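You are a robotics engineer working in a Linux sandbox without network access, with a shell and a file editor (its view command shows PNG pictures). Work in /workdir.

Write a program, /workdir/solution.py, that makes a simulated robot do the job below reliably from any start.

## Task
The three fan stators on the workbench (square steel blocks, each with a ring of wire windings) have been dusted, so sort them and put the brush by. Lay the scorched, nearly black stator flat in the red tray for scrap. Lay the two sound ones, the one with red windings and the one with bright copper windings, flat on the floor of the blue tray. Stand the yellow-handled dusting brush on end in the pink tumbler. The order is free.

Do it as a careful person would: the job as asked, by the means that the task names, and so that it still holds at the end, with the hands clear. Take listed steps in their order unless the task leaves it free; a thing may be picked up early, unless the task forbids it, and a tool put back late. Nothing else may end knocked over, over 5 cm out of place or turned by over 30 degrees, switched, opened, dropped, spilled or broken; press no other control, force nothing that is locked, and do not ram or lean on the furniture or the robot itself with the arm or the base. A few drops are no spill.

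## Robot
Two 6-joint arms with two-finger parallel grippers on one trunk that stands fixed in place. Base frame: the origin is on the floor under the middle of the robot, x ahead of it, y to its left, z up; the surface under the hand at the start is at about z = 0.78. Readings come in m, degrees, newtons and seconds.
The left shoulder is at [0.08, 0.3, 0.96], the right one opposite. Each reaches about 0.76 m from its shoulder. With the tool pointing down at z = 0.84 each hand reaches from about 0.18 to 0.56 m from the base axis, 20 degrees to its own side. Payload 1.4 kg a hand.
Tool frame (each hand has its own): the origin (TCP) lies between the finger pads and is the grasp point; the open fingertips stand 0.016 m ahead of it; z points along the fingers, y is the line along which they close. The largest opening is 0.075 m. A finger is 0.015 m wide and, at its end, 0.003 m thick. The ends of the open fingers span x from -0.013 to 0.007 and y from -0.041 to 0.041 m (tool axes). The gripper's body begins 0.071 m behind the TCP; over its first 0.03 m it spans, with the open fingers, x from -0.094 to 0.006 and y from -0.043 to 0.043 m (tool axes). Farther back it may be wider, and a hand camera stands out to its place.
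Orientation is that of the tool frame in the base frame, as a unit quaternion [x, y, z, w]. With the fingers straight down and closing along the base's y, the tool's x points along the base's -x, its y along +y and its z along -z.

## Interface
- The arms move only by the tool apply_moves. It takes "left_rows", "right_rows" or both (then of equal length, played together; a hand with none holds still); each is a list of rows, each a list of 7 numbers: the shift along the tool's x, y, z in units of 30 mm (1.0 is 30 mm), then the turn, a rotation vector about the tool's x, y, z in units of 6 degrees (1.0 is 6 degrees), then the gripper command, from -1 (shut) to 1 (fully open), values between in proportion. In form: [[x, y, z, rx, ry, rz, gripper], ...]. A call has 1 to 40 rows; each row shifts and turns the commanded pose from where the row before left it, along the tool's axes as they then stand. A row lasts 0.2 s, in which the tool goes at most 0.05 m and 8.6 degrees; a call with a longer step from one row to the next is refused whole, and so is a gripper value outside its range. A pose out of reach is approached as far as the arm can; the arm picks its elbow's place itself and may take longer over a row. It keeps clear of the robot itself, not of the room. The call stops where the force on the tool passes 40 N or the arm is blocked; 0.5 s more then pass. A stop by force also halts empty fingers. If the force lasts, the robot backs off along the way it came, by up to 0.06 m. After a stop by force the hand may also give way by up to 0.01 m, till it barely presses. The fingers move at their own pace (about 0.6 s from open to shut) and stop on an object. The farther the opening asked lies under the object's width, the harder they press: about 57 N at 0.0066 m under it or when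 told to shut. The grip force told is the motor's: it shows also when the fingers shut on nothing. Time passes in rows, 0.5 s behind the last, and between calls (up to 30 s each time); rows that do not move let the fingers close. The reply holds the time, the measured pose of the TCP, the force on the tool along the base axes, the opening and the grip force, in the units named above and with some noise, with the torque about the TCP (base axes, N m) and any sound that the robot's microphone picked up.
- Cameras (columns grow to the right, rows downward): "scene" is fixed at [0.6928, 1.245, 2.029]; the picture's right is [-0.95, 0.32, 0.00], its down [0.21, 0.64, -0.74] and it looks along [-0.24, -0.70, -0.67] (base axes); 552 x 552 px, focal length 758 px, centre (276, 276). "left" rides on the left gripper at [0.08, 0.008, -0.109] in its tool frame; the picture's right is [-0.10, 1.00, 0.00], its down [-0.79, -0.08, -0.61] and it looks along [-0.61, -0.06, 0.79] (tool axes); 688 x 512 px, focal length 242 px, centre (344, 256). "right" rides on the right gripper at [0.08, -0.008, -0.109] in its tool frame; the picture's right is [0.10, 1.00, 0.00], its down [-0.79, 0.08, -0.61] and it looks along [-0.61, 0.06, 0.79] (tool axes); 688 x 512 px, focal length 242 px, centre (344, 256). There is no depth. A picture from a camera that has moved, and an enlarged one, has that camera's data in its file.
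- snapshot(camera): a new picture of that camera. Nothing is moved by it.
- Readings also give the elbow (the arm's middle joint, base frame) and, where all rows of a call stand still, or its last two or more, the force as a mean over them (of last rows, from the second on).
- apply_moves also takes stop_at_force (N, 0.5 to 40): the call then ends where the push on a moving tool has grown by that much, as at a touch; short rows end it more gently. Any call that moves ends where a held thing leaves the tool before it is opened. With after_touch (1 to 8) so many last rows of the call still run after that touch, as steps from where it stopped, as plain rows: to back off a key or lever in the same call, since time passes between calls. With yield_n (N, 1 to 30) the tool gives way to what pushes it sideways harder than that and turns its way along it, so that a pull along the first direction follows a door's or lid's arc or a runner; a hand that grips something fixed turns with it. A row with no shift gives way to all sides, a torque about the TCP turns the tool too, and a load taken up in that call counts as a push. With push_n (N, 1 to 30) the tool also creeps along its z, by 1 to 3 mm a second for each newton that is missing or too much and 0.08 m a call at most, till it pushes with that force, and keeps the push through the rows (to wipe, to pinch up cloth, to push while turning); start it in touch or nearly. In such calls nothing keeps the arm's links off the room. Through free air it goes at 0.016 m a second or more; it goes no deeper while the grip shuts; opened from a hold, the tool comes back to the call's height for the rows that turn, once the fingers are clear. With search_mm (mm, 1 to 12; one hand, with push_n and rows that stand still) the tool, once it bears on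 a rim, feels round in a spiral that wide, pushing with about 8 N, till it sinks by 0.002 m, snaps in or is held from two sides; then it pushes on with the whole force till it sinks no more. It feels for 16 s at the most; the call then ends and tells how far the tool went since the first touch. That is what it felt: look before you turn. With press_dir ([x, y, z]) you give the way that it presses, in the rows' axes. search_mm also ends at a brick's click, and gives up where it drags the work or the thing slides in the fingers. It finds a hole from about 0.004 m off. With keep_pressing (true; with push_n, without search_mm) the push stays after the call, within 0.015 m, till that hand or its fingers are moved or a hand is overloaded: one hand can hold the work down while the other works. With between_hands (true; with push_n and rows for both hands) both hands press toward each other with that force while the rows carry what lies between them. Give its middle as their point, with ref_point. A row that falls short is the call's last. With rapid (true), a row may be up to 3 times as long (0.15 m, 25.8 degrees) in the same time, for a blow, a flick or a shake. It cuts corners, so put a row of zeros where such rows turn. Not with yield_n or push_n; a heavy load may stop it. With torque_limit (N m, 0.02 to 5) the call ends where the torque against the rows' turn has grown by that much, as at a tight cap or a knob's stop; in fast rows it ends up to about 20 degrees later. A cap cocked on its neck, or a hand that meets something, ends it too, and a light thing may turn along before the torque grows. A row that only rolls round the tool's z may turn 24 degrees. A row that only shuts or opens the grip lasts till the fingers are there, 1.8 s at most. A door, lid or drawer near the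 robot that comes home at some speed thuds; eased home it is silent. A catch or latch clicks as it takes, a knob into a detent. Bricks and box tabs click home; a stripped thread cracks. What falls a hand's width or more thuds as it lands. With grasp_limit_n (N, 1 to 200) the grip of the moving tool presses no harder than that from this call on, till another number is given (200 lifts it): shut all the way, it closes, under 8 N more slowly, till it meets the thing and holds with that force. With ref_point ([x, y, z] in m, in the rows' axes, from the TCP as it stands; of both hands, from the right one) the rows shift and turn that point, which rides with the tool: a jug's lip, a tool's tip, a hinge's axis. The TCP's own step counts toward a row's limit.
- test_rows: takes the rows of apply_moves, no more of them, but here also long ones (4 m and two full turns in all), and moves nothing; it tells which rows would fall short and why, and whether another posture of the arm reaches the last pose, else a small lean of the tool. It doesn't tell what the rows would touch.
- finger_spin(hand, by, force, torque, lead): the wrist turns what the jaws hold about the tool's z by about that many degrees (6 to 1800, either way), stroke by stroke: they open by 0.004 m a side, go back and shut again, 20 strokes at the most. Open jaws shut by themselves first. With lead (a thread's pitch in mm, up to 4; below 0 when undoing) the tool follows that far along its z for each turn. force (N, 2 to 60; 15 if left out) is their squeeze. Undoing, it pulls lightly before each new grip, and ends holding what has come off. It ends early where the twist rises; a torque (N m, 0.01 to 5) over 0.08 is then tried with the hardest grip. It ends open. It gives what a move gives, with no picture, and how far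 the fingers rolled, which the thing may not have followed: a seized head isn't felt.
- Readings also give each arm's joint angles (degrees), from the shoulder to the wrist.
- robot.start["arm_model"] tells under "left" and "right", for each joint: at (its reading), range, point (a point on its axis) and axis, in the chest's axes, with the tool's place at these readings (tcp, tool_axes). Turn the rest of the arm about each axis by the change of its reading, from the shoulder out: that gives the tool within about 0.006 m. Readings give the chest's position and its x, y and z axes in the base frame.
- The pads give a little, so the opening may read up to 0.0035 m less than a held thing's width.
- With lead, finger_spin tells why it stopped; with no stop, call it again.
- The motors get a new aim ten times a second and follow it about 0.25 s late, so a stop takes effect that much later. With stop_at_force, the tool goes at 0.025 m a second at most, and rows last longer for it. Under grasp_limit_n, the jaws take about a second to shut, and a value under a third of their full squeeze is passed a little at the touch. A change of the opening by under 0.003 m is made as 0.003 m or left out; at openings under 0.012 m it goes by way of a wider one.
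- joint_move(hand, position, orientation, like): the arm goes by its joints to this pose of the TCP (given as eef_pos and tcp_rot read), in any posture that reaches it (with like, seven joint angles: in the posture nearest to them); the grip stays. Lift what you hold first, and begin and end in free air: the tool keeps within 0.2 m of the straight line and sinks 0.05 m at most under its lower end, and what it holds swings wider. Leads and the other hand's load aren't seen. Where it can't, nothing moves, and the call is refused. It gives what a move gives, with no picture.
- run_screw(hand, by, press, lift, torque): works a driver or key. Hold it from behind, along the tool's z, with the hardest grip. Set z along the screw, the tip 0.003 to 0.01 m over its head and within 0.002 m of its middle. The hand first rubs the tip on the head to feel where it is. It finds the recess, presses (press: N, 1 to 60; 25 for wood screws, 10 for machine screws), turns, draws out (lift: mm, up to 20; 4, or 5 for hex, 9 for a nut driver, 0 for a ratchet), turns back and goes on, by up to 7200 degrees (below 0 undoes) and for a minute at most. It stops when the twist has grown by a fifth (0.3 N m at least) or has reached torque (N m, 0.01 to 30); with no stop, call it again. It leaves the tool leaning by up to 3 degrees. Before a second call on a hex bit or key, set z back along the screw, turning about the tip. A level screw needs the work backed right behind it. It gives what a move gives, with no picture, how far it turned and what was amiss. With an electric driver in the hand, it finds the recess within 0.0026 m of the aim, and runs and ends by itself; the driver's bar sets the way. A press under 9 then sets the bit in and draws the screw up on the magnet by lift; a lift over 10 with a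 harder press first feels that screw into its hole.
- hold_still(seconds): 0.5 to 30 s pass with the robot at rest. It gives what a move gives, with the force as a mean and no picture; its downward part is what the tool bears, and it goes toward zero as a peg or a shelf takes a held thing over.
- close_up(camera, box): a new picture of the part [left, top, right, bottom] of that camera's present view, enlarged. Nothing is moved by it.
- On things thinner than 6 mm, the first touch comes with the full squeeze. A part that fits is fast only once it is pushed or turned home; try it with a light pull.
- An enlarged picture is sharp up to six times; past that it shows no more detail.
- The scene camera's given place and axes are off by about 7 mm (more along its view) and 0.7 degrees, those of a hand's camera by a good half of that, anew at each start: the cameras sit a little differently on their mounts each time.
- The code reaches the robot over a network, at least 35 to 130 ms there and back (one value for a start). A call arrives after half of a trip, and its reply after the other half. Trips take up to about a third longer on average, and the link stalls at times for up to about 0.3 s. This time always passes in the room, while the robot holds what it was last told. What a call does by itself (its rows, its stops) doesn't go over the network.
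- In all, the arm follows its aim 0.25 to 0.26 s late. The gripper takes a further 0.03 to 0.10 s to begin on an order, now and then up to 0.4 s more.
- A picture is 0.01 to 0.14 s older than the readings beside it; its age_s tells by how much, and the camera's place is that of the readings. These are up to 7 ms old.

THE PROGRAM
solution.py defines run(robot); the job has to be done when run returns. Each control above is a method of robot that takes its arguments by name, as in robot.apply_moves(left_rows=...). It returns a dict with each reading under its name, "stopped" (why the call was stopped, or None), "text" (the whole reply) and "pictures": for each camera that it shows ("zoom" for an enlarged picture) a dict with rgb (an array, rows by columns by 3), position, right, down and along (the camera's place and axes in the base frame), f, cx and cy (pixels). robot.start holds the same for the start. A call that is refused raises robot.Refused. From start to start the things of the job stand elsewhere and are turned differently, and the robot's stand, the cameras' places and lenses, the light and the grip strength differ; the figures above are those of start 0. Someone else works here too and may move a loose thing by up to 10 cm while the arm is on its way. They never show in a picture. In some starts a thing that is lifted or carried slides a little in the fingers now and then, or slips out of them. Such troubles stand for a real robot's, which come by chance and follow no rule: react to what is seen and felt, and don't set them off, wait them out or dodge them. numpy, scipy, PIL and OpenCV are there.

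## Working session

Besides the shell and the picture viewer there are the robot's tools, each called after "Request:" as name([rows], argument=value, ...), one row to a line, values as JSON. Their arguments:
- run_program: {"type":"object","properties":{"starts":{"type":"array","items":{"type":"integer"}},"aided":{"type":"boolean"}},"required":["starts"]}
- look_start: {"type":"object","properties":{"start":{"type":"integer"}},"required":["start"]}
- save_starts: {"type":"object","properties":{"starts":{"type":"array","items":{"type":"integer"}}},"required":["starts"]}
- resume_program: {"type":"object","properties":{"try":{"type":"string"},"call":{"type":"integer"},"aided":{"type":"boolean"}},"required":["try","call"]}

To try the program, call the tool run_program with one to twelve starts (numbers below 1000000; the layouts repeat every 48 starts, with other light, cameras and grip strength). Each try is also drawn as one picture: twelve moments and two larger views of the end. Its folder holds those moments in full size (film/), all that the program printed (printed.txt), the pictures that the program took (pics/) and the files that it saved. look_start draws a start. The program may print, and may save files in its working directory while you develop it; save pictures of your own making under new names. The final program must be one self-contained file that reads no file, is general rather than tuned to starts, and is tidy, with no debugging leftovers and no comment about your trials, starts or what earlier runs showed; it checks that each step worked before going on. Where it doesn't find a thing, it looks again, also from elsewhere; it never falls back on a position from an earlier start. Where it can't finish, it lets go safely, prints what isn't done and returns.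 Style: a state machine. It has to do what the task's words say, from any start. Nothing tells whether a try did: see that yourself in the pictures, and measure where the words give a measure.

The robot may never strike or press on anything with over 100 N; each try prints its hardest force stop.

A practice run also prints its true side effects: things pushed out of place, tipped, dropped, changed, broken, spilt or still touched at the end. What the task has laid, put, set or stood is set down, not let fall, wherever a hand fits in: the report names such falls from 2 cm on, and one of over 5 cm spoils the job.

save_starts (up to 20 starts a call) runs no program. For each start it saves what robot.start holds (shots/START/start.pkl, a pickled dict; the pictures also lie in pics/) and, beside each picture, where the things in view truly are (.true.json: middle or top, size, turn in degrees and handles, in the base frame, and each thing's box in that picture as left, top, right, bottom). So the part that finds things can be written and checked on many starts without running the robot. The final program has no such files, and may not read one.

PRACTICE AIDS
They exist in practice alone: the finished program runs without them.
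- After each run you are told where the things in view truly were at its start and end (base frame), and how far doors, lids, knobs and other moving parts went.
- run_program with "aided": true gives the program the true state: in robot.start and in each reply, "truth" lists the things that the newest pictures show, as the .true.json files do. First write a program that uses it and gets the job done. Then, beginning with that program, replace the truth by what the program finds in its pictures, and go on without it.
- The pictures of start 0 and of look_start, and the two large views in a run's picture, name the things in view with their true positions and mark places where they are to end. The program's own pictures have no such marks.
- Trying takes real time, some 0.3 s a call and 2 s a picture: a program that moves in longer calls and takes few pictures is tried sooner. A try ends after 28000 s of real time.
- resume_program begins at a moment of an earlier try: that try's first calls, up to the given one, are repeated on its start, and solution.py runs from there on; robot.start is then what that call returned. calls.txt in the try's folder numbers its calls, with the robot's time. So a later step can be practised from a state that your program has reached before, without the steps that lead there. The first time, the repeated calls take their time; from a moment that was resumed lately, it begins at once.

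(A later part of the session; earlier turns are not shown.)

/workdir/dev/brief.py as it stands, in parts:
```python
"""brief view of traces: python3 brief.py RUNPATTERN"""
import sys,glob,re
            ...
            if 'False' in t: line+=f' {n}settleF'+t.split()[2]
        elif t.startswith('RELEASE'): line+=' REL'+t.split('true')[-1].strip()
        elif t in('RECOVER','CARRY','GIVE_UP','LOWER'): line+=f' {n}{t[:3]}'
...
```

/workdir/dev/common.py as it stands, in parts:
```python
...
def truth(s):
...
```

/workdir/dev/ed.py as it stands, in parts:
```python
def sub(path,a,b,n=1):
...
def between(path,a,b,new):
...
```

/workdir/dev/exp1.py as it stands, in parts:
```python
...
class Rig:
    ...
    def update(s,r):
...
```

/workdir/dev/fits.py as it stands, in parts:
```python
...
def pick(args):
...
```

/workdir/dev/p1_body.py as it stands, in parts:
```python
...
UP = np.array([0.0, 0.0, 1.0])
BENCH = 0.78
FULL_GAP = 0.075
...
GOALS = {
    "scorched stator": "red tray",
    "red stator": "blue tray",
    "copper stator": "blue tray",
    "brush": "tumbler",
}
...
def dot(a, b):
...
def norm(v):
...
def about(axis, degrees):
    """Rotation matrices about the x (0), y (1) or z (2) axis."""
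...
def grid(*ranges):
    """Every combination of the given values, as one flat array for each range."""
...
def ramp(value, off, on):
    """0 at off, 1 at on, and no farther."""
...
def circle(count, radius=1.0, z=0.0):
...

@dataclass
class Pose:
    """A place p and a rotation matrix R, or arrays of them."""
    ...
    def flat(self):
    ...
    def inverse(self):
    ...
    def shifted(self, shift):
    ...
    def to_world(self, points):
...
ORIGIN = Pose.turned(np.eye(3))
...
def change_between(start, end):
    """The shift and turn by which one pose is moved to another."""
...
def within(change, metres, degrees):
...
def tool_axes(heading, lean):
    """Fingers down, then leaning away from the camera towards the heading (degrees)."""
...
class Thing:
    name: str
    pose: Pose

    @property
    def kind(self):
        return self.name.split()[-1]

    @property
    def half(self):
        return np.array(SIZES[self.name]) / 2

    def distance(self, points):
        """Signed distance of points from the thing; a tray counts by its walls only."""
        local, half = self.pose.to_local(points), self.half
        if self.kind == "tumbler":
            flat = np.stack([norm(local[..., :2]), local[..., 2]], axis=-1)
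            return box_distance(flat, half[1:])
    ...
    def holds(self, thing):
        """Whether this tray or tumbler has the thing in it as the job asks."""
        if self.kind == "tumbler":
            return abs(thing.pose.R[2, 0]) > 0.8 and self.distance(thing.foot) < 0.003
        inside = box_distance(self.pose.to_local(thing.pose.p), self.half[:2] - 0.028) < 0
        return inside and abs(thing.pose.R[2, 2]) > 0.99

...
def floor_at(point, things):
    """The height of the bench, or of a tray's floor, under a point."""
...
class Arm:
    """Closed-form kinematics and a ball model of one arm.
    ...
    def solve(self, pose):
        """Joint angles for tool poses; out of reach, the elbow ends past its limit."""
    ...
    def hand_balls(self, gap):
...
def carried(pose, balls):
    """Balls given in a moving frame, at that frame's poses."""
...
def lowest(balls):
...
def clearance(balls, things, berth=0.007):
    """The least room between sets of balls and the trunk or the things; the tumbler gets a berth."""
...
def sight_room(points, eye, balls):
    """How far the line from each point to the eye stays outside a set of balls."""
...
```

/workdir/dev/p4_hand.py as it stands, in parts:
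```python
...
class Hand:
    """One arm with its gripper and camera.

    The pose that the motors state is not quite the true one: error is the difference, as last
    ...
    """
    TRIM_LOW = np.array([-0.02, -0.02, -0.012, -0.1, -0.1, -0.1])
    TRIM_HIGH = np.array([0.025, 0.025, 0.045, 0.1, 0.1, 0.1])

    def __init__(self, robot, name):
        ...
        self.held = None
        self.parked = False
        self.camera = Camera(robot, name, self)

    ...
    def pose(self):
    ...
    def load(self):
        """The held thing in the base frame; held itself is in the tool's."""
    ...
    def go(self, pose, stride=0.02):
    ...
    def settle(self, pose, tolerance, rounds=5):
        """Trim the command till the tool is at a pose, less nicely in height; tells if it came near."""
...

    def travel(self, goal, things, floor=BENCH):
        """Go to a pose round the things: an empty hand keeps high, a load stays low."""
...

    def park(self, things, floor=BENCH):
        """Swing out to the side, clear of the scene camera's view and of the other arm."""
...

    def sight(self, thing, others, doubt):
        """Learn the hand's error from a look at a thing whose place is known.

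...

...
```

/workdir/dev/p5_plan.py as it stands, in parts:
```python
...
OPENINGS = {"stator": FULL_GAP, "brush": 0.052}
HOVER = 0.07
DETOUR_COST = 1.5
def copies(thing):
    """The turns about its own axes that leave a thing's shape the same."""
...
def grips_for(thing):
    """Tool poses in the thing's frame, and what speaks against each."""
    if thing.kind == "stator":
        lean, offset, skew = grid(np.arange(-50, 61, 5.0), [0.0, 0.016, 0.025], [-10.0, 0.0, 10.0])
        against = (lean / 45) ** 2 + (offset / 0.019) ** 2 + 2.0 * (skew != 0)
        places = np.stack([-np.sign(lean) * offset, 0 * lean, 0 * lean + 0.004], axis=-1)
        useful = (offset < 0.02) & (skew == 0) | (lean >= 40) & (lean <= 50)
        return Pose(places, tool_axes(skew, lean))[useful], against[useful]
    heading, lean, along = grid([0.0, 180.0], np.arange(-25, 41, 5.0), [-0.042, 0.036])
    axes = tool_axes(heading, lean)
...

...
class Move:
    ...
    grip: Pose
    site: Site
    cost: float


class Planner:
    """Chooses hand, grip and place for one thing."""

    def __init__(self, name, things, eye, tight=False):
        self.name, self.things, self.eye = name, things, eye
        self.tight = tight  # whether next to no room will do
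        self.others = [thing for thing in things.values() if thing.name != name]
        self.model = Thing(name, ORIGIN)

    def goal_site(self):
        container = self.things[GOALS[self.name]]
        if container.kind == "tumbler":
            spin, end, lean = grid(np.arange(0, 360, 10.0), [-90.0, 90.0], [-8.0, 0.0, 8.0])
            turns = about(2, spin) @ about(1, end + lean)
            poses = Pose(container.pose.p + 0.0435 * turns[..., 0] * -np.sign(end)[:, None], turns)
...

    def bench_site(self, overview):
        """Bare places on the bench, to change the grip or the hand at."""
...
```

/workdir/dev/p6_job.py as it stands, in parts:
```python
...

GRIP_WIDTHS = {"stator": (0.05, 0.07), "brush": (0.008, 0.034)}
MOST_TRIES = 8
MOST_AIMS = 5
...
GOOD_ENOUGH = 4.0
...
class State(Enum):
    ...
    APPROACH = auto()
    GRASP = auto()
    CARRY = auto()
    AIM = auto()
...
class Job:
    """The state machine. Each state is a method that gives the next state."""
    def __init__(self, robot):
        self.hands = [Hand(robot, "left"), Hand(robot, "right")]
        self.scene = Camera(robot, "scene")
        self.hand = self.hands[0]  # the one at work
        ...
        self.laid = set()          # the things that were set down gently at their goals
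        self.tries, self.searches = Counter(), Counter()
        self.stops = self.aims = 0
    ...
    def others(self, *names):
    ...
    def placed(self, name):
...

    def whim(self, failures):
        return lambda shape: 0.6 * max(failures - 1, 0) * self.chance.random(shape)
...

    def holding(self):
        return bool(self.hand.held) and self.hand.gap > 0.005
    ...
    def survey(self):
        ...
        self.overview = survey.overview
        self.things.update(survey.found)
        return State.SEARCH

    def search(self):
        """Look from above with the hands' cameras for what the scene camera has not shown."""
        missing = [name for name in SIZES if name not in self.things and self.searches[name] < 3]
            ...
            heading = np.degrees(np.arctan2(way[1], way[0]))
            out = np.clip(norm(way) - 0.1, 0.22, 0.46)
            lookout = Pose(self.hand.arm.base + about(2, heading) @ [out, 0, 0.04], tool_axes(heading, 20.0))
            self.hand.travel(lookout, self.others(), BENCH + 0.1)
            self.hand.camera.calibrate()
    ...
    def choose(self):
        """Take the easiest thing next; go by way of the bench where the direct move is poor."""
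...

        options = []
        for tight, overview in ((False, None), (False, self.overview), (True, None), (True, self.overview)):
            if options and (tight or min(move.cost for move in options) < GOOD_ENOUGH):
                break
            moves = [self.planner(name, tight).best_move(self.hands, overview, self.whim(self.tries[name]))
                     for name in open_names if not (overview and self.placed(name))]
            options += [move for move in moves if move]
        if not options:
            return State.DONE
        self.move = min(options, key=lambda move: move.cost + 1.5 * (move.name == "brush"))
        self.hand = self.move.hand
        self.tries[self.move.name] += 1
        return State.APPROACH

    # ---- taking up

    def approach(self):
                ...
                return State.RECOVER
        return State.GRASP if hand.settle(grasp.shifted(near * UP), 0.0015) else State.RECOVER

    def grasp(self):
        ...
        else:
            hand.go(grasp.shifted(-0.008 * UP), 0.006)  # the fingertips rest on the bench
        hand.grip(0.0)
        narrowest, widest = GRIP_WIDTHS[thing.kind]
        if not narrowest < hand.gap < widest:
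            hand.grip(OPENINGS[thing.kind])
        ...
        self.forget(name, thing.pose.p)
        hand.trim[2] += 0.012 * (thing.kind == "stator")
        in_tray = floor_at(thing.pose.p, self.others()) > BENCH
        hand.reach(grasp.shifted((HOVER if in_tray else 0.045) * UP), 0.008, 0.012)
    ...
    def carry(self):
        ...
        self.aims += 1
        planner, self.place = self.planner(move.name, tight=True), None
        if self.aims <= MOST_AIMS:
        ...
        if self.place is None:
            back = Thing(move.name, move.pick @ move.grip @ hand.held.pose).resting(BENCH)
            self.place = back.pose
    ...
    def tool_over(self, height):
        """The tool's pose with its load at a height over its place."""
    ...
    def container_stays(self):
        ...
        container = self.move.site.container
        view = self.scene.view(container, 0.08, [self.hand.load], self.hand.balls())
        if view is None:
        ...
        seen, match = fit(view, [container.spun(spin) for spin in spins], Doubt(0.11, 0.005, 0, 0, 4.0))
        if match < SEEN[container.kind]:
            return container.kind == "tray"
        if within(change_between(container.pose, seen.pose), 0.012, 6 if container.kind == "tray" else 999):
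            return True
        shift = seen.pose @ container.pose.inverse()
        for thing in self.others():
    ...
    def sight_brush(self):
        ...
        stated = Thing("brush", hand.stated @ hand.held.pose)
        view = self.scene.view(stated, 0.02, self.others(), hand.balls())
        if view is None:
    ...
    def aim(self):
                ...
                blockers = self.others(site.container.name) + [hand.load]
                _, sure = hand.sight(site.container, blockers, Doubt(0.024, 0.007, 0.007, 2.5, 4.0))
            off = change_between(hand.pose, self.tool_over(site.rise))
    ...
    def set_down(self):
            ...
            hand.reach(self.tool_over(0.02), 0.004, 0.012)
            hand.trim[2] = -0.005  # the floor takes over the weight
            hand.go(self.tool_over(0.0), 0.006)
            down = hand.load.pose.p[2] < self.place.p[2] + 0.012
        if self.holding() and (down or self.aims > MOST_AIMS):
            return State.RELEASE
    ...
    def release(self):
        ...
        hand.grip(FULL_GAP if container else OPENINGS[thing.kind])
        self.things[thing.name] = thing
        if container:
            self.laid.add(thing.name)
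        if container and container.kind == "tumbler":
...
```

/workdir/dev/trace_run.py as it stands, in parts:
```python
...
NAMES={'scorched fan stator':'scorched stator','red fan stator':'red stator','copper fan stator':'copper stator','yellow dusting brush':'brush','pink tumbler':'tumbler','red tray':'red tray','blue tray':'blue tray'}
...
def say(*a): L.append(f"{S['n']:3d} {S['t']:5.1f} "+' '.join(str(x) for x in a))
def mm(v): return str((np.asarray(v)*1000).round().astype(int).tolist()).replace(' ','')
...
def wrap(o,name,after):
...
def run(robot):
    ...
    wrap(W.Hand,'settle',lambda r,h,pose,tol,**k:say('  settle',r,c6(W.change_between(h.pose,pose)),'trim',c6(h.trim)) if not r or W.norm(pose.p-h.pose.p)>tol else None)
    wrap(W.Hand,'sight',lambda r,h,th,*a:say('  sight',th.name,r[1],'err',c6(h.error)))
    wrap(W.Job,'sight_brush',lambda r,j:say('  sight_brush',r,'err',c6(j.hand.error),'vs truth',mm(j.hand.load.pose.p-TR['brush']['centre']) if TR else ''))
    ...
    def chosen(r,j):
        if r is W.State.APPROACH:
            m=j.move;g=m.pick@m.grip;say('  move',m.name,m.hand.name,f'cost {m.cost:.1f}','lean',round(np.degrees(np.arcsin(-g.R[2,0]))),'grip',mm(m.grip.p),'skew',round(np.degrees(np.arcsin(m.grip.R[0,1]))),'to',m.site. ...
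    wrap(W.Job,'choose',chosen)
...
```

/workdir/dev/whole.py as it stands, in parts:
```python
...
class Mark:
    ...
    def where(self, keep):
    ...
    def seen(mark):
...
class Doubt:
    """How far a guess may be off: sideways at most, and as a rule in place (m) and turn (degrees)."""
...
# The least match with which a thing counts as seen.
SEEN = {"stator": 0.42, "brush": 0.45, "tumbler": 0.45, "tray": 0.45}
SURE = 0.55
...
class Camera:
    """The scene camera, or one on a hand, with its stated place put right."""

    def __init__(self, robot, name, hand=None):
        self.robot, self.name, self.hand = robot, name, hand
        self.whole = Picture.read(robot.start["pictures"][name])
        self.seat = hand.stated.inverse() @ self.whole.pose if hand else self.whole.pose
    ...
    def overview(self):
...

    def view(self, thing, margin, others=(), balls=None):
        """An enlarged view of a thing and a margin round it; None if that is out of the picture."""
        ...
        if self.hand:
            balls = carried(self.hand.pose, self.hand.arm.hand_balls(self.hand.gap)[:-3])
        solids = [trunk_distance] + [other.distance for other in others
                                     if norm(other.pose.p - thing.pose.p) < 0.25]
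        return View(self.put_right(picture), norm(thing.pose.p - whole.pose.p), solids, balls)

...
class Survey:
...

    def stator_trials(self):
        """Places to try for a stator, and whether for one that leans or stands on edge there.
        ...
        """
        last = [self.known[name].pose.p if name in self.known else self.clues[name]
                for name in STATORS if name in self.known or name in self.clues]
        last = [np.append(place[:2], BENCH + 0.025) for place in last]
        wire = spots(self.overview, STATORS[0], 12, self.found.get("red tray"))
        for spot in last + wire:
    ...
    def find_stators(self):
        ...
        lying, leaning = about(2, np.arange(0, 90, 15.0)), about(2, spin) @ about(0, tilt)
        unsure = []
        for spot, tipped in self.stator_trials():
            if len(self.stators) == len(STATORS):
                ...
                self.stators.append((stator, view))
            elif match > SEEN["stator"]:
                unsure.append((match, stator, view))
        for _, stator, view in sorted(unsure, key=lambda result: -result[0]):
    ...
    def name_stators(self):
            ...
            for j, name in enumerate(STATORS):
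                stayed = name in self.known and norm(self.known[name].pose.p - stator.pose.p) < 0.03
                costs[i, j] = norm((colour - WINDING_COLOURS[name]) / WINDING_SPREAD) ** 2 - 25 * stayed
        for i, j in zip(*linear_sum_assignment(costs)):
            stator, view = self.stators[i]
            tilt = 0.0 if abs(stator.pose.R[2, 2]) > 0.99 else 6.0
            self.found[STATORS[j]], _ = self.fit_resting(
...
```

View /workdir/runs/012_start140/film.png

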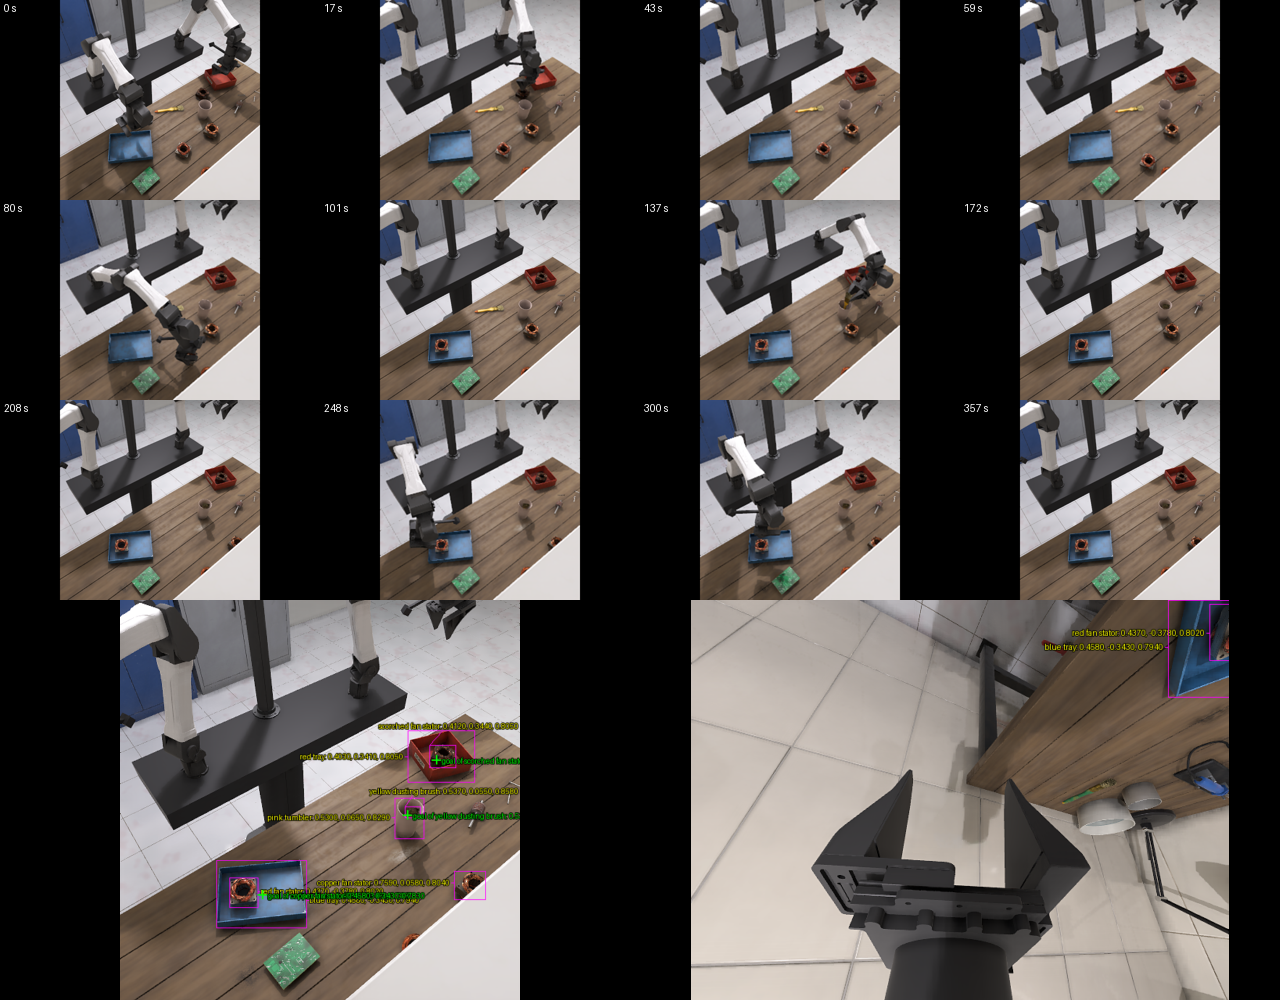

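```bash
cd /workdir/dev; python3 - <<'E'
from ed import *
# ---- planning
between('p5_plan.py','    if thing.kind == "stator":\n        lean, offset','    heading, lean, along','''    if thing.kind == "stator":
        lean, offset = grid(np.arange(-50, 61, 5.0), [0.0, 0.016])
        places = np.stack([-np.sign(lean) * offset, 0 * lean, 0 * lean + 0.004], axis=-1)
        return Pose(places, tool_axes(0 * lean, lean)), (lean / 45) ** 2 + 0.7 * (offset > 0)
''')
sub('p5_plan.py','''@dataclass
class Site:''','''def hooks_for(stator):
    """Tool poses in a stator's frame with the shut fingertips in its bore, and their costs."""
    heading, lean = grid(np.arange(0, 90, 15.0), np.arange(20, 61, 5.0))
    axes = tool_axes(heading, lean)
    tips = about(2, heading) @ [-0.002, 0, stator.half[2] - 0.009]
    return Pose(tips - 0.016 * axes[..., 2], axes), 0.5 * (lean / 45) ** 2


@dataclass
class Site:''')
sub('p5_plan.py','''    site: Site
    cost: float
''','''    site: Site
    cost: float
    drag: bool = False
''')
between('p5_plan.py','class Planner:','    def goal_site','''class Planner:
    """Chooses hand, grip and place for one thing.

    A whim adds chance to the costs, so that what has failed is not simply repeated.
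    """

    def __init__(self, name, things, overview, whim, tight=False):
        self.name, self.things, self.overview, self.whim = name, things, overview, whim
        self.tight = tight  # whether next to no room will do
        self.others = [thing for thing in things.values() if thing.name != name]
        self.model = Thing(name, ORIGIN)
        self.grips, self.against = grips_for(self.model)

''')
between('p5_plan.py','    def bench_site(self, overview):',None,'''    def room_on_bench(self, poses):
        """The room round the thing at poses on the bench; none where the bench isn't bare."""
        balls = carried(poses, self.model.balls())
        ground = (balls[..., None, :3] * [1, 1, 0] + circle(4, 0.02, BENCH)).reshape(len(balls), -1, 3)
        bare = self.overview.sample("wood", self.overview.picture.project(ground), 5.0) > 0.6
        if self.name in self.things:
            itself = np.append(self.things[self.name].pose.p, norm(self.model.half) + 0.008)
            bare |= sight_room(ground, self.overview.eye, itself[None]) < 0
        return np.where(bare.all(axis=1), clearance(balls, self.others), 0)

    def bench_site(self):
        """Bare places on the bench, to change the grip or the hand at."""
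        span = 90 if self.model.kind == "stator" else 360
        x, y, spin = grid(np.arange(0.28, 0.57, 0.04), np.arange(-0.24, 0.25, 0.04), np.arange(0, span, 30.0))
        poses = Pose(np.stack([x, y, 0 * x + BENCH + self.model.half[2]], axis=-1), about(2, spin))
        room = self.room_on_bench(poses)
        good = np.flatnonzero(room > 0.02)
        good = good[::len(good) // 150 + 1]
        return self.all_ways(poses[good], ramp(room[good], 0.05, 0.02))

    def all_ways(self, poses, costs, container=None):
        alike = copies(self.model)
        return Site((poses[:, None] @ alike).flat(), np.repeat(costs, len(alike.p)), container)

    def table(self, arm, site, grips, gap=None):
        """The cost of each grip at each pose of a site; infinite where the hand can't be there."""
        tools = site.poses[:, None] @ grips
        low, high = arm.solve(tools), arm.solve(tools.shifted(site.rise * UP))
        slack = np.minimum(arm.slack(low), arm.slack(high))
        in_tumbler = bool(site.container) and site.container.kind == "tumbler"
        able = (slack > (0 if self.tight else 4)) & (tools.R[..., 2, 2] < (0.5 if in_tumbler else -0.3))
        balls = arm.balls(low[able], OPENINGS[self.model.kind] if gap is None else gap)
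        bulky = np.ones(balls.shape[-2], bool)
        bulky[:2 * len(arm.FINGER)] = np.tile(arm.FINGER[:, 1] < -0.03, 2)
        height = lowest(balls[:, bulky]) - BENCH
        room = np.minimum(clearance(balls, self.others, 0.0 if self.tight else 0.007), height)
        elbow = np.degrees(np.minimum(low[able], high[able])[:, 2])
        cost = (1.5 * ramp(slack[able], 20, 0) ** 2 + 4 * ramp(elbow, 60, 38) ** 2
                + 3 * ramp(room, 0.025, 0) ** 2 + 0.5 * ramp(height, 0.04, 0.02))
        if in_tumbler:
            watched = site.container.pose.p + np.concatenate(
                [circle(4, 0.03, 0.05), np.outer([0.08, 0.11, 0.14], UP)])
            hidden = sight_room(watched, self.overview.eye, arm.balls(high[able], 0.025)) < 0.008
            cost += 5 * hidden.mean(axis=-1)
        costs = np.full(able.shape, np.inf)
        costs[able] = np.where(room > (0 if self.tight else 0.005), cost, np.inf)
        return costs + site.costs[:, None]

    def start_site(self):
        return self.all_ways(self.things[self.name].pose[None], [0.0])

    def least(self, arm, site):
        """The least cost of each grip anywhere at a site."""
        return self.table(arm, site, self.grips).min(axis=0, initial=np.inf)

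    def with_onward(self, site, hands):
        """The site with the cost added of going on from each of its places to the goal."""
        goal, ways = self.goal_site(), len(copies(self.model).p)
        onward = np.min([self.table(hand.arm, site, self.grips) + self.against + self.least(hand.arm, goal)
                         for hand in hands], axis=(0, 2))
        return replace(site, costs=np.repeat(onward.reshape(-1, ways).min(axis=1), ways) + DETOUR_COST)

    def carrying(self, hands, site):
        """The cheapest move of each hand that carries the thing to a site."""
        start = self.start_site()
        for hand in hands:
            costs = self.table(hand.arm, start, self.grips) + self.against + self.least(hand.arm, site)
            costs += self.whim(costs.shape)
            way, grip = np.unravel_index(costs.argmin(), costs.shape)
            yield Move(self.name, hand, start.poses[way], self.grips[grip], site, costs.min())

    def dragging(self, hands):
        """The cheapest move of each hand that draws a stator along the bench, nearer to hand."""
        thing, start = self.things[self.name], self.start_site()
        shifts = np.multiply.outer(np.arange(0.03, 0.13, 0.015), circle(24))
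        poses = thing.pose.shifted(shifts.reshape(-1, 3))
        room = np.minimum.accumulate(self.room_on_bench(poses).reshape(len(shifts), -1)).ravel()
        free = room > 0.012
        site = self.with_onward(self.all_ways(poses[free], ramp(room[free], 0.04, 0.012)), hands)
        hooks, against = hooks_for(thing)
        shifts = site.poses.p - thing.pose.p
        for hand in hands if free.any() else ():
            first = np.tile(self.table(hand.arm, start, hooks, 0.0), (free.sum(), 1))
            tools = site.poses[:, None] @ hooks
            pulling = dot(tools.R[..., 2], shifts[:, None]) < 0
            costs = first + self.table(hand.arm, site, hooks, 0.0) + against + 8 * norm(shifts)[:, None]
            costs = np.where(pulling, costs, np.inf) + self.whim(costs.shape)
            end, hook = np.unravel_index(costs.argmin(), costs.shape)
            yield Move(self.name, hand, site.poses[end].shifted(-shifts[end]), hooks[hook],
                       Site(site.poses[end], None), costs.min(), drag=True)

    def direct_moves(self, hands):
        return list(self.carrying(hands, self.goal_site()))

    def detours(self, hands):
        """Moves to a better place on the bench, from where the thing then goes to its goal."""
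        thing = self.things[self.name]
        moves = list(self.carrying(hands, self.with_onward(self.bench_site(), hands)))
        if thing.kind == "stator" and thing.is_flat and floor_at(thing.pose.p, self.others) == BENCH:
            moves += self.dragging(hands)
        return moves

    def best_place(self, hand, site):
        """The pose at a site in which a hand best sets down what it holds, or None."""
        grip = hand.held.pose.inverse()
        way = norm(hand.arm.solve(site.poses @ grip) - hand.arm.solve(hand.stated))
        costs = self.table(hand.arm, site, grip[None])[:, 0] + 0.25 * way + self.whim(way.shape)
        return site.poses[costs.argmin()] if np.isfinite(costs).any() else None
''')
sub('p1_body.py','''    @property
    def foot(self):''','''    @property
    def is_flat(self):
        return abs(self.pose.R[2, 2]) > 0.99

    @property
    def foot(self):''')
sub('p1_body.py','return inside and abs(thing.pose.R[2, 2]) > 0.99','return inside and thing.is_flat')
sub('p3_survey.py','tilt = 0.0 if abs(stator.pose.R[2, 2]) > 0.99 else 6.0','tilt = 0.0 if stator.is_flat else 6.0')
# ---- survey
sub('p3_survey.py','"tray": 0.45}','"tray": 0.38}')
sub('p3_survey.py','''    def __init__(self, robot, name, hand=None):
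        self.robot, self.name, self.hand = robot, name, hand
''','''    def __init__(self, robot, name, hand=None, watched=()):
        self.robot, self.name, self.hand, self.watched = robot, name, hand, watched
''')
sub('p3_survey.py','''    """The scene camera, or one on a hand, with its stated place put right."""''','''    """A camera on a hand, or the scene camera that watches both, with its stated place put right."""''')
sub('p3_survey.py','def view(self, thing, margin, others=(), balls=None):','def view(self, thing, margin, others=()):')
sub('p3_survey.py','''hand_balls(self.hand.gap)[:-3])
''','''hand_balls(self.hand.gap)[:-3])
        else:
            balls = np.concatenate([hand.balls() for hand in self.watched])
''')
sub('p3_survey.py','''            elif match > SEEN["stator"]:
''','''            elif match > SEEN["stator"] and any(norm(spot - place) < 0.16 for place in last):
''')
between('p3_survey.py','    def stator_trials(self):','        wire = spots','''    def stator_trials(self, last):
        """Places to try for a stator, and whether for one that leans or stands on edge there.

        First come their last places and where wire shows, then round the places where one is
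        lost. Only there can one have tipped.
        """
''')
sub('p3_survey.py','''        unsure = []
        for spot, tipped in self.stator_trials():''','''        last = [self.known[name].pose.p if name in self.known else self.clues[name]
                for name in STATORS if name in self.known or name in self.clues]
        last, unsure = [np.append(place[:2], BENCH + 0.025) for place in last], []
        for spot, tipped in self.stator_trials(last):''')
sub('p3_survey.py','''                stayed = name in self.known and norm(self.known[name].pose.p - stator.pose.p) < 0.03
''','''                gone = norm(self.known[name].pose.p - stator.pose.p) if name in self.known else 1.0
                stayed = ramp(gone, 0.07, 0.035) if self.camera.hand else ramp(gone, 0.04, 0.02)
''')
# ---- hand
sub('p4_hand.py','''    TRIM_LOW = np.array([-0.02, -0.02, -0.012, -0.1, -0.1, -0.1])
''','''    PARKINGS = (70.0, 105.0, 140.0, 35.0)
    TRIM_LOW = np.array([-0.025, -0.025, -0.022, -0.1, -0.1, -0.1])
''')
sub('p4_hand.py','        self.parked = False\n        self.camera','        self.parking, self.parked = self.PARKINGS[0], False\n        self.camera')
sub('p4_hand.py','''    def travel(self, goal''','''    def touch_down(self, pose, stride):
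        """Go down to a pose and on till something bears the tool; tells how high over it that is."""
        self.trim[2] = min(self.trim[2], 0)
        self.go(pose, stride)
        for _ in range(4):
            height = self.pose.p[2]
            self.trim[2] -= 0.006
            self.go(pose)
            if height - self.pose.p[2] < 0.002:
                break
        return self.pose.p[2] - pose.p[2]

    def travel(self, goal''')
between('p4_hand.py','    def park(self','    def sight(','''    def parking_pose(self, heading):
        heading *= self.arm.side
        return Pose(self.arm.base + about(2, heading) @ [0.26, 0, 0.08], tool_axes(heading, 25.0))

    def choose_parking(self, things, eye):
        """Change to a parking place that hides less of the things from the scene camera."""
        points = np.concatenate([thing.pose.to_world(circle(8) * thing.half) for thing in things])

        def hidden(heading):
            balls = self.arm.balls(self.arm.solve(self.parking_pose(heading)), FULL_GAP)
            return (sight_room(points, eye, balls) < 0.01).sum()

        best = min(self.PARKINGS, key=hidden)
        if hidden(best) < hidden(self.parking) - 1:
            self.parking, self.parked = best, False

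    def park(self, things, floor=BENCH):
        """Swing out to the side, clear of the scene camera's view and of the other arm."""
        if not self.parked:
            self.opening = FULL_GAP
            self.travel(self.parking_pose(self.parking), things, floor)
            if not within(change_between(self.stated, self.command), 0.03, 6.0):
                self.command = self.stated
            self.parked = True

''')
# ---- job
sub('p6_job.py','Camera(robot, "scene")','Camera(robot, "scene", watched=self.hands)')
sub('p6_job.py','    GRASP = auto()\n','    DRAG = auto()\n    GRASP = auto()\n')
sub('p6_job.py','self.tries, self.searches = Counter(), Counter()','self.tries, self.failures, self.searches = Counter(), Counter(), Counter()')
between('p6_job.py','    def whim(self','    def holding','''    def planner(self, name, failures, tight):
        def whim(shape):
            return 0.6 * max(failures - 1, 0) * self.chance.random(shape)

        return Planner(name, self.things, self.overview, whim, tight)

''')
sub('p6_job.py','''        self.things.update(survey.found)
        return State.SEARCH
''','''        self.things.update(survey.found)
        for hand in self.hands if self.things else ():
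            hand.choose_parking(self.others(), self.overview.eye)
        return State.SEARCH if all(hand.parked for hand in self.hands) else State.SURVEY
''')
between('p6_job.py','            out = np.clip(norm(way)','            self.hand.travel(lookout','''            out = np.clip(norm(way) - 0.1, 0.22, 0.5)
            lean = np.clip(np.degrees(np.arctan2(norm(way) - out + 0.11, 0.3)) - 15, 10, 45)
            lookout = Pose(self.hand.arm.base + about(2, heading) @ [out, 0, 0.04], tool_axes(heading, lean))
''')
between('p6_job.py','        options = []','        self.hand = self.move.hand','''        options = []
        for tight in (False, True):
            planners = [self.planner(name, self.failures[name], tight) for name in open_names]
            options = [replace(move, cost=move.cost + 0.8 * self.failures[move.name])
                       for planner in planners for move in planner.direct_moves(self.hands)]
            if all(move.cost > GOOD_ENOUGH for move in options):
                options += [move for planner in planners if not self.placed(planner.name)
                            for move in planner.detours(self.hands)]
            options = [move for move in options if np.isfinite(move.cost)]
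            if options:
                break
        if not options:
            return State.DONE
        self.move = min(options, key=lambda move: move.cost + 1.5 * (move.name == "brush"))
''')
sub('p6_job.py','''        self.tries[self.move.name] += 1
''','''        self.tries[self.move.name] += 1
        self.failures[self.move.name] += 1  # till it has worked
''')
sub('p6_job.py','''        return State.GRASP if hand.settle(grasp.shifted(near * UP), 0.0015) else State.RECOVER
''','''        if not hand.settle(grasp.shifted(near * UP), 0.0015):
            return State.RECOVER
        return State.DRAG if self.move.drag else State.GRASP

    def drag(self):
        """Hook the shut fingers into a far stator's bore and draw it nearer."""
        hand, move = self.hand, self.move
        hand.grip(0.0)
        if hand.touch_down(move.pick @ move.grip, 0.008) < 0.01:
            hand.go(move.site.poses @ move.grip, 0.008)
            self.things[move.name] = Thing(move.name, move.site.poses)
            self.failures[move.name] = 0
        hand.trim[:] = 0
        hand.go(hand.pose.shifted(HOVER * UP), 0.012)
        return State.SURVEY
''')
sub('p6_job.py','''            hand.go(grasp.shifted(-0.008 * UP), 0.006)  # the fingertips rest on the bench
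        hand.grip(0.0)
        narrowest, widest = GRIP_WIDTHS[thing.kind]
''','''            hand.touch_down(grasp, 0.006)  # the fingertips rest on the bench
        hand.grip(0.0)
        narrowest, widest = GRIP_WIDTHS[thing.kind]
''')
sub('p6_job.py','"stator": (0.05, 0.07)','"stator": (0.055, 0.0635)')
sub('p6_job.py','''        hand.trim[2] += 0.012 * (thing.kind == "stator")
''','''        hand.trim[2] = 0.015 if thing.kind == "stator" else 0.0
''')
between('p6_job.py','        planner, self.place = self.planner','            back = Thing','''        planner, self.place = self.planner(move.name, self.aims - 1, tight=True), None
        if self.aims <= MOST_AIMS:
            if move.site.container:
                move.site = planner.goal_site()
            self.place = planner.best_place(hand, move.site)
        if self.place is None:
            move.site = planner.bench_site()
            self.place = planner.best_place(hand, move.site)
        if self.place is None:
''')
sub('p6_job.py','0.08, [self.hand.load], self.hand.balls())','0.08, [self.hand.load])')
sub('p6_job.py','0.02, self.others(), hand.balls())','0.02, self.others())')
sub('p6_job.py','''        if match < SEEN[container.kind]:
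            return container.kind == "tray"
        if within(change_between(container.pose, seen.pose), 0.012, 6 if container.kind == "tray" else 999):
            return True
''','''        stays = within(change_between(container.pose, seen.pose), 0.012, 6 if container.kind == "tray" else 999)
        if stays and match > 0.2:
            return True
        if match < SEEN[container.kind]:
            return container.kind == "tray"
''')
sub('p6_job.py','Doubt(0.024, 0.007, 0.007, 2.5, 4.0)','Doubt(0.036, 0.007, 0.007, 2.5, 4.0)')
between('p6_job.py','            hand.trim[2] = -0.005','        if self.holding() and','''            down = hand.touch_down(self.tool_over(0.0), 0.006) < 0.014
''')
sub('p6_job.py','''        self.things[thing.name] = thing
        if container:''','''        self.things[thing.name] = thing
        self.failures[thing.name] = 0
        if container:''')
sub('trace_run.py',"""'grip',mm(m.grip.p),'skew',round(np.degrees(np.arcsin(m.grip.R[0,1]))),""","""'grip',mm(m.grip.p),'DRAG '+mm((m.site.poses.p-m.pick.p)[:2]) if m.drag else '',""")
sub('trace_run.py',"    wrap(W.Hand,'sight',","    wrap(W.Hand,'touch_down',lambda r,h,*a:say('  touch',round(r*1e3),'trim',round(h.trim[2]*1e3)))\n    wrap(W.Hand,'grip',lambda r,h,o:say('  gap',h.gap) if not o else None)\n    wrap(W.Hand,'sight',")
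sub('brief.py',"        elif t.startswith('RELEASE')","        elif t.startswith('touch'): line+=' t'+t.split()[1]+'/'+t.split()[3]\n        elif t.startswith('gap'): line+=' g'+t.split()[1][3:]\n        elif t.startswith('RELEASE')")
E
python3 build.py; cat > t26.py <<'E'
"""planner over all layouts, sequentially"""
from vt import *
from common import *
import whole as W
class H: pass
hands=[]
for n,s in(('L',1),('R',-1)):
    h=H();h.arm=W.Arm(s);h.name=n;hands.append(h)
class OV:
    def __init__(s,eye): s.eye=eye;s.picture=s
    def project(s,p): return p
    def sample(s,n,p,h): return np.ones(p.shape[:-1])
for s in ([int(a) for a in sys.argv[1:]] or range(48)):
    T={NAMES[t['name']]:W.Thing(NAMES[t['name']],W.Pose(np.array(t['centre'],float),about(2,float(t['yaw'])))) for t in truth(s) if t['name'] in NAMES and 'centre' in t}
    J=W.Job.__new__(W.Job);J.hands=hands;J.things=T;J.overview=OV(np.array(load(s)['pictures']['scene']['position']));J.tries=Counter();J.failures=Counter();J.laid=set();J.chance=np.random.default_rng(0)
    o=[];t0=time.time();hard=False
    while J.choose() is W.State.APPROACH:
        m=J.move;J.failures[m.name]=0
        if m.drag: P=m.site.poses
        else:
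            c=J.planner(m.name,0,True).table(m.hand.arm,m.site,m.grip[None])[:,0];P=m.site.poses[c.argmin()]
        T[m.name]=W.Thing(m.name,P);g=m.pick@m.grip
        if m.site.container: J.laid.add(m.name)
        if m.cost>2.5 or not m.site.container: o.append(f"{m.name[:3]}{m.hand.name}{m.cost:.1f}/{np.degrees(np.arcsin(-g.R[2,0])):.0f}"+('D'+mm((P.p-m.pick.p)[:2]) if m.drag else '' if m.site.container else 'S')+('down' if m.name=='brush' and m.grip.p[0]<0 else ''))
    left=[n for n in GOALS if not J.placed(n)]
    if o or left: print(s,' '.join(o),'LEFT '+str(left) if left else '',f'{time.time()-t0:.0f}s')
E
python3 t26.py 2>&1 | tail -40
```

```text
1696 lines
7 bruL3.4/10  1s
8 copR3.6/50  1s
15 redR3.8/45D[-72,-19]  2s
20 copR3.4/45 bruR3.6/15  1s
21 bruR3.0/15  1s
23 bruL2.5/30S copR4.7/55D[-101,-27]  3s
24 redR2.9/50  1s
27 copR3.7/45D[-116,-31]  2s
29 copR3.0/50  1s
32 bruR1.9/0S  1s
35 bruR2.8/15  1s
36 copL2.7/40S  2s
37 bruL1.9/5S copL3.7/50D[-26,-15] redR8.4/55D[-120,0]  5s
38 bruR1.9/0S  1s
41 bruR2.3/25S copL3.9/45D[-104,-60]  3s
44 copR4.8/50D[-23,-87]  2s
45 copR3.0/35D[-42,-42]  2s
46 copL4.6/50D[-85,-85]  2s
```

Request:
run_program(starts=[133,140,106,123], aided=true)

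```text
start 133: the program ran to its end; ended at 382 s after 319 calls; force stops 0; side effects: none; picture: runs/013_start133/film.png
truly, at the start (base frame, m): scorched fan stator middle [0.435, 0.163, 0.802], turned 13.0 degrees; red tray top [0.492, 0.326, 0.783], turned 38.0 degrees; red fan stator middle [0.685, -0.065, 0.799], turned 52.0 degrees; blue tray top [0.502, -0.17, 0.783], turned -27.0 degrees; copper fan stator middle [0.653, 0.08, 0.804], turned -10.0 degrees; yellow dusting brush middle [0.476, 0.089, 0.785], turned -177.0 degrees; pink tumbler middle [0.671, 0.177, 0.829], turned 171.0 degrees; red tray middle [0.492, 0.326, 0.805], turned 38.0 degrees; blue tray middle [0.502, -0.17, 0.794], turned -27.0 degrees; stator bolt middle [0.667, 0.45, 0.783], turned -130.0 degrees; fan rotor middle [0.717, 0.351, 0.796], turned -70.0 degrees; fan regulator board middle [0.73, -0.275, 0.788], turned -86.0 degrees; stator bolt middle [0.735, 0.483, 0.783], turned -60.0 degrees
truly, at the end (base frame, m): scorched fan stator middle [0.495, 0.324, 0.805], turned 39.0 degrees; red tray top [0.492, 0.326, 0.783], turned 37.0 degrees; red fan stator middle [0.537, -0.187, 0.802], turned -27.0 degrees; blue tray top [0.502, -0.17, 0.783], turned -27.0 degrees; copper fan stator middle [0.471, -0.159, 0.806], turned -27.0 degrees; yellow dusting brush middle [0.652, 0.178, 0.862], turned 175.0 degrees; pink tumbler middle [0.671, 0.177, 0.829], turned 171.0 degrees
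truly, parts that move: test key slides from 0 (shut) to 2 (open) mm: -0 at the start, -0 to -0 on the way, -0 at the end; tester power key slides from 0 (shut) to 2 (open) mm: -0 at the start, -0 to -0 on the way, -0 at the end; bench scale tare button slides from 0 (shut) to 2 (open) mm: -0 at the start, -0 to -0 on the way, -0 at the end
All done.
calls 319 t 378.8 real 357 tries {'scorched stator': 1, 'brush': 3, 'copper stator': 2, 'red stator': 3}

start 140: the program ran to its end; ended at 217 s after 198 calls; force stops 0; side effects: none; picture: runs/013_start140/film.png
truly, at the start (base frame, m): scorched fan stator middle [0.433, 0.161, 0.802], turned 15.0 degrees; red tray top [0.403, 0.341, 0.783], turned -18.0 degrees; red fan stator middle [0.626, -0.16, 0.799], turned -152.0 degrees; blue tray top [0.458, -0.343, 0.783], turned -121.0 degrees; copper fan stator middle [0.633, 0.019, 0.804], turned 114.0 degrees; yellow dusting brush middle [0.396, -0.057, 0.785], turned 63.0 degrees; pink tumbler middle [0.533, 0.062, 0.829], turned -154.0 degrees; red tray middle [0.403, 0.341, 0.805], turned -18.0 degrees; blue tray middle [0.458, -0.343, 0.794], turned -121.0 degrees; stator bolt middle [0.567, 0.35, 0.783], turned -130.0 degrees; fan rotor middle [0.617, 0.251, 0.796], turned -70.0 degrees; fan regulator board middle [0.63, -0.375, 0.788], turned -86.0 degrees; stator bolt middle [0.635, 0.383, 0.783], turned -60.0 degrees; stator bolt middle [0.613, 0.447, 0.783], turned 20.0 degrees; fan capacitor middle [0.6, 0.54, 0.787], turned -30.0 degrees; hank of copper wire middle [0.765, -0.145, 0.786], turned -80.0 degrees
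truly, at the end (base frame, m): scorched fan stator middle [0.407, 0.34, 0.805], turned 28.0 degrees; red tray top [0.403, 0.341, 0.783], turned -18.0 degrees; red fan stator middle [0.484, -0.31, 0.802], turned -120.0 degrees; blue tray top [0.457, -0.342, 0.783], turned -121.0 degrees; copper fan stator middle [0.441, -0.373, 0.806], turned 149.0 degrees; yellow dusting brush middle [0.524, 0.051, 0.859], turned -89.0 degrees; pink tumbler middle [0.533, 0.062, 0.829], turned -154.0 degrees; red tray middle [0.403, 0.341, 0.805], turned -18.0 degrees; blue tray middle [0.457, -0.342, 0.794], turned -121.0 degrees
truly, parts that move: test key slides from 0 (shut) to 2 (open) mm: -0 at the start, -0 to -0 on the way, -0 at the end; tester power key slides from 0 (shut) to 2 (open) mm: -0 at the start, -0 to -0 on the way, -0 at the end; bench scale tare button slides from 0 (shut) to 2 (open) mm: -0 at the start, -0 to -0 on the way, -0 at the end
All done.
calls 198 t 213.3 real 215 tries {'scorched stator': 1, 'red stator': 1, 'brush': 1, 'copper stator': 2}

start 106: the program ran to its end; ended at 174 s after 183 calls; force stops 0; side effects: none; picture: runs/013_start106/film.png
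truly, at the start (base frame, m): scorched fan stator middle [0.228, -0.199, 0.802], turned 53.0 degrees; red tray top [0.43, -0.136, 0.783], turned -140.0 degrees; red fan stator middle [0.243, -0.425, 0.799], turned -28.0 degrees; blue tray top [0.002, -0.497, 0.783], turned 30.0 degrees; copper fan stator middle [0.385, -0.425, 0.804], turned 93.0 degrees; yellow dusting brush middle [0.201, -0.283, 0.785], turned -41.0 degrees; pink tumbler middle [0.353, -0.268, 0.829], turned -166.0 degrees; red tray middle [0.43, -0.136, 0.805], turned -140.0 degrees; blue tray middle [0.002, -0.497, 0.794], turned 30.0 degrees; hank of copper wire middle [0.403, -0.608, 0.786], turned -125.0 degrees; fan rotor middle [0.578, -0.223, 0.796], turned -115.0 degrees; fan regulator board middle [0.145, -0.675, 0.788], turned -131.0 degrees; test key middle [0.537, -0.568, 0.832], slid to -0.0 (shut 0.0, open 0.002); stator bolt middle [0.613, -0.118, 0.783], turned -175.0 degrees; tester power key middle [0.573, -0.604, 0.832], slid to -0.0 (shut 0.0, open 0.002)
truly, at the end (base frame, m): scorched fan stator middle [0.432, -0.138, 0.805], turned 40.0 degrees; red tray top [0.43, -0.136, 0.783], turned -140.0 degrees; red fan stator middle [-0.039, -0.518, 0.802], turned -152.0 degrees; copper fan stator middle [0.031, -0.486, 0.806], turned 18.0 degrees; yellow dusting brush middle [0.347, -0.275, 0.86], turned -164.0 degrees; pink tumbler middle [0.353, -0.268, 0.829], turned -165.0 degrees; fan regulator board middle [0.145, -0.675, 0.788], turned -131.0 degrees; blue tray middle [0.002, -0.497, 0.794], turned 30.0 degrees; hank of copper wire middle [0.403, -0.608, 0.786], turned -125.0 degrees; hank of burnt wire middle [0.368, -0.686, 0.786], turned -125.0 degrees; lead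 of the bench iron middle [0.195, -0.83, 0.786]; bench scale tare button middle [0.395, -0.756, 0.799], slid to -0.0 (shut 0.0, open 0.002); test key middle [0.537, -0.568, 0.832], slid to -0.0 (shut 0.0, open 0.002); station power key middle [0.339, -0.905, 0.87], slid to -0.0 (shut 0.0, open 0.002); blue soldering iron middle [0.178, -0.949, 0.822], turned -45.0 degrees
truly, parts that move: test key slides from 0 (shut) to 2 (open) mm: -0 at the start, -0 to -0 on the way, -0 at the end; tester power key slides from 0 (shut) to 2 (open) mm: -0 at the start, -0 to -0 on the way, -0 at the end; bench scale tare button slides from 0 (shut) to 2 (open) mm: -0 at the start, -0 to -0 on the way, -0 at the end; station power key slides from 0 (shut) to 2 (open) mm: -0 at the start, -0 to -0 on the way, -0 at the end
All done.
calls 183 t 169.5 real 240 tries {'red stator': 1, 'scorched stator': 1, 'copper stator': 1, 'brush': 1}

start 123: the program ran to its end; ended at 230 s after 225 calls; force stops 0; side effects: none; picture: runs/013_start123/film.png
truly, at the start (base frame, m): scorched fan stator middle [0.442, 0.059, 0.802], turned 122.0 degrees; red tray top [0.431, 0.249, 0.783], turned -18.0 degrees; red fan stator middle [0.564, -0.166, 0.799], turned 102.0 degrees; blue tray top [0.444, -0.341, 0.783], turned 38.0 degrees; copper fan stator middle [0.643, -0.071, 0.804], turned 156.0 degrees; yellow dusting brush middle [0.523, -0.006, 0.785], turned -89.0 degrees; pink tumbler middle [0.613, 0.081, 0.829], turned -131.0 degrees; red tray middle [0.431, 0.249, 0.805], turned -18.0 degrees; blue tray middle [0.444, -0.341, 0.794], turned 38.0 degrees; stator bolt middle [0.617, 0.35, 0.783], turned -130.0 degrees; fan rotor middle [0.667,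 0.251, 0.796], turned -70.0 degrees; fan regulator board middle [0.68, -0.375, 0.788], turned -86.0 degrees; stator bolt middle [0.685, 0.383, 0.783], turned -60.0 degrees; fan capacitor middle [0.65, 0.54, 0.787], turned -30.0 degrees
truly, at the end (base frame, m): scorched fan stator middle [0.434, 0.253, 0.805], turned 164.0 degrees; red tray top [0.431, 0.249, 0.783], turned -18.0 degrees; red fan stator middle [0.484, -0.315, 0.802], turned 129.0 degrees; blue tray top [0.444, -0.341, 0.783], turned 38.0 degrees; copper fan stator middle [0.415, -0.361, 0.806], turned 126.0 degrees; yellow dusting brush middle [0.606, 0.071, 0.858], turned -139.0 degrees; pink tumbler middle [0.613, 0.081, 0.829], turned -131.0 degrees
truly, parts that move: test key slides from 0 (shut) to 2 (open) mm: -0 at the start, -0 to -0 on the way, -0 at the end; tester power key slides from 0 (shut) to 2 (open) mm: -0 at the start, -0 to -0 on the way, -0 at the end
All done.
calls 225 t 226.1 real 237 tries {'red stator': 1, 'scorched stator': 1, 'brush': 1, 'copper stator': 2}
```

```bash
cd /workdir/dev; python3 brief.py '013*'
```

```text
== 013_start106

13 red stator right cost 0.2 lean 0 grip [0,0,4]  to blue tray | g6 25CAR t9/-6 REL[-4,-3,2]
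51 scorched stator right cost 0.7 lean 10 grip [0,0,4]  to red tray | g62 60CAR t-2/-6 REL[4,3,1]
81 copper stator right cost 1.6 lean 10 grip [0,0,4]  to blue tray | g62 90CAR 96sightF:blue 96CAR 101sightF:blue 101CAR 106fit:blue0.47 t3/-12 REL[-11,0,2]
130 brush right cost 0.6 lean -15 grip [40,0,12]  to tumbler | t0/-6 g25 148CAR sb:T[-1,30,0][-3,12,-4] sb:T[0,29,0][-4,12,-5] REL[8,-12,8]
== 013_start123

15 red stator right cost 0.5 lean 25 grip [0,0,4]  to blue tray | g6 32CAR t-2/-6 REL[8,-1,1]
55 scorched stator left cost 0.5 lean 5 grip [0,0,4]  to red tray | g62 69CAR t-2/-6 REL[6,3,1]
98 brush right cost 1.3 lean -20 grip [41,0,12]  to tumbler | t3/-12 g252 113CAR sb:T[-18,16,0][-8,6,-20] sb:T[-17,14,0][-7,6,-20] 128fit:tumbler0.49 REL[9,-6,20] 145found6s:
145 copper stator right cost 3.5 lean 45 grip [-9,-9,26] DRAG [-116,-31] to None | g t-7/-24
178 copper stator right cost 0.6 lean 30 grip [0,0,4]  to blue tray | g622 192CAR t1/-6 REL[3,2,2]
== 013_start133

14 scorched stator left cost 0.5 lean 5 grip [0,0,4]  to red tray | g62 26CAR t1/-6 REL[3,0,1]
50 brush left cost 1.9 lean 5 grip [37,0,11]  to None | t-1/-12 g25 62CAR t1/-13 REL[-3,-10,4]
81 brush left cost 0.4 lean -10 grip [39,0,12]  to tumbler | 87fit:brush0.45 t6/-6 g152 94CAR 95load[-49,-1,-2][0,0,-2]gap0.0152 t-6/-18 REL[0,0,1]
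114 brush left cost 1.0 lean -10 grip [39,0,12]  to tumbler | t3/-12 g254 130CAR sb:T[1,-3,0][5,1,-4] REL[-5,2,-1]
156 copper stator left cost 4.0 lean 50 grip [-14,-4,25] DRAG [-39,-22] to None | g t-6/-21 180found7s:brubr[1,-10]tilt76
180 copper stator left cost 1.7 lean 45 grip [0,0,4]  to blue tray | g62 193CAR t-5/-6 REL[6,-7,1] 218found7s:brubr[2,-10]tilt78
218 red stator right cost 8.9 lean 55 grip [-13,-8,19] DRAG [-116,31] to None | g t0/-12 247found7s:brubr[2,-10]tilt80
247 red stator right cost 4.1 lean 40 grip [-9,-9,22] DRAG [-58,16] to None | g t-8/-27
272 red stator right cost 1.9 lean 30 grip [0,0,4]  to blue tray | g597 293CAR t-4/-6 REL[1,2,2] 319found7s:brubr[1,-10]tilt76
== 013_start140

13 scorched stator left cost 0.6 lean 25 grip [0,0,4]  to red tray | g621 27CAR t-1/-6 REL[1,-2,0]
50 red stator right cost 1.1 lean 40 grip [0,0,4]  to blue tray | g602 66CAR t-5/-12 REL[2,-3,0]
91 brush left cost 1.4 lean 25 grip [43,0,12]  to tumbler | t-4/-13 g248 101CAR sb:T[-1,8,0][0,4,-7] 113fit:tumbler0.48 REL[0,-2,5] 127found7s:brubr[10,-6]tilt68
127 copper stator right cost 5.3 lean 55 grip [-13,-8,24] DRAG [-38,-65] to None | g t2/-17
153 copper stator right cost 2.5 lean 40 grip [0,0,4]  to blue tray | g619 169CAR t-2/-6 REL[2,3,1] 198found7s:brubr[21,12]tilt74
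```

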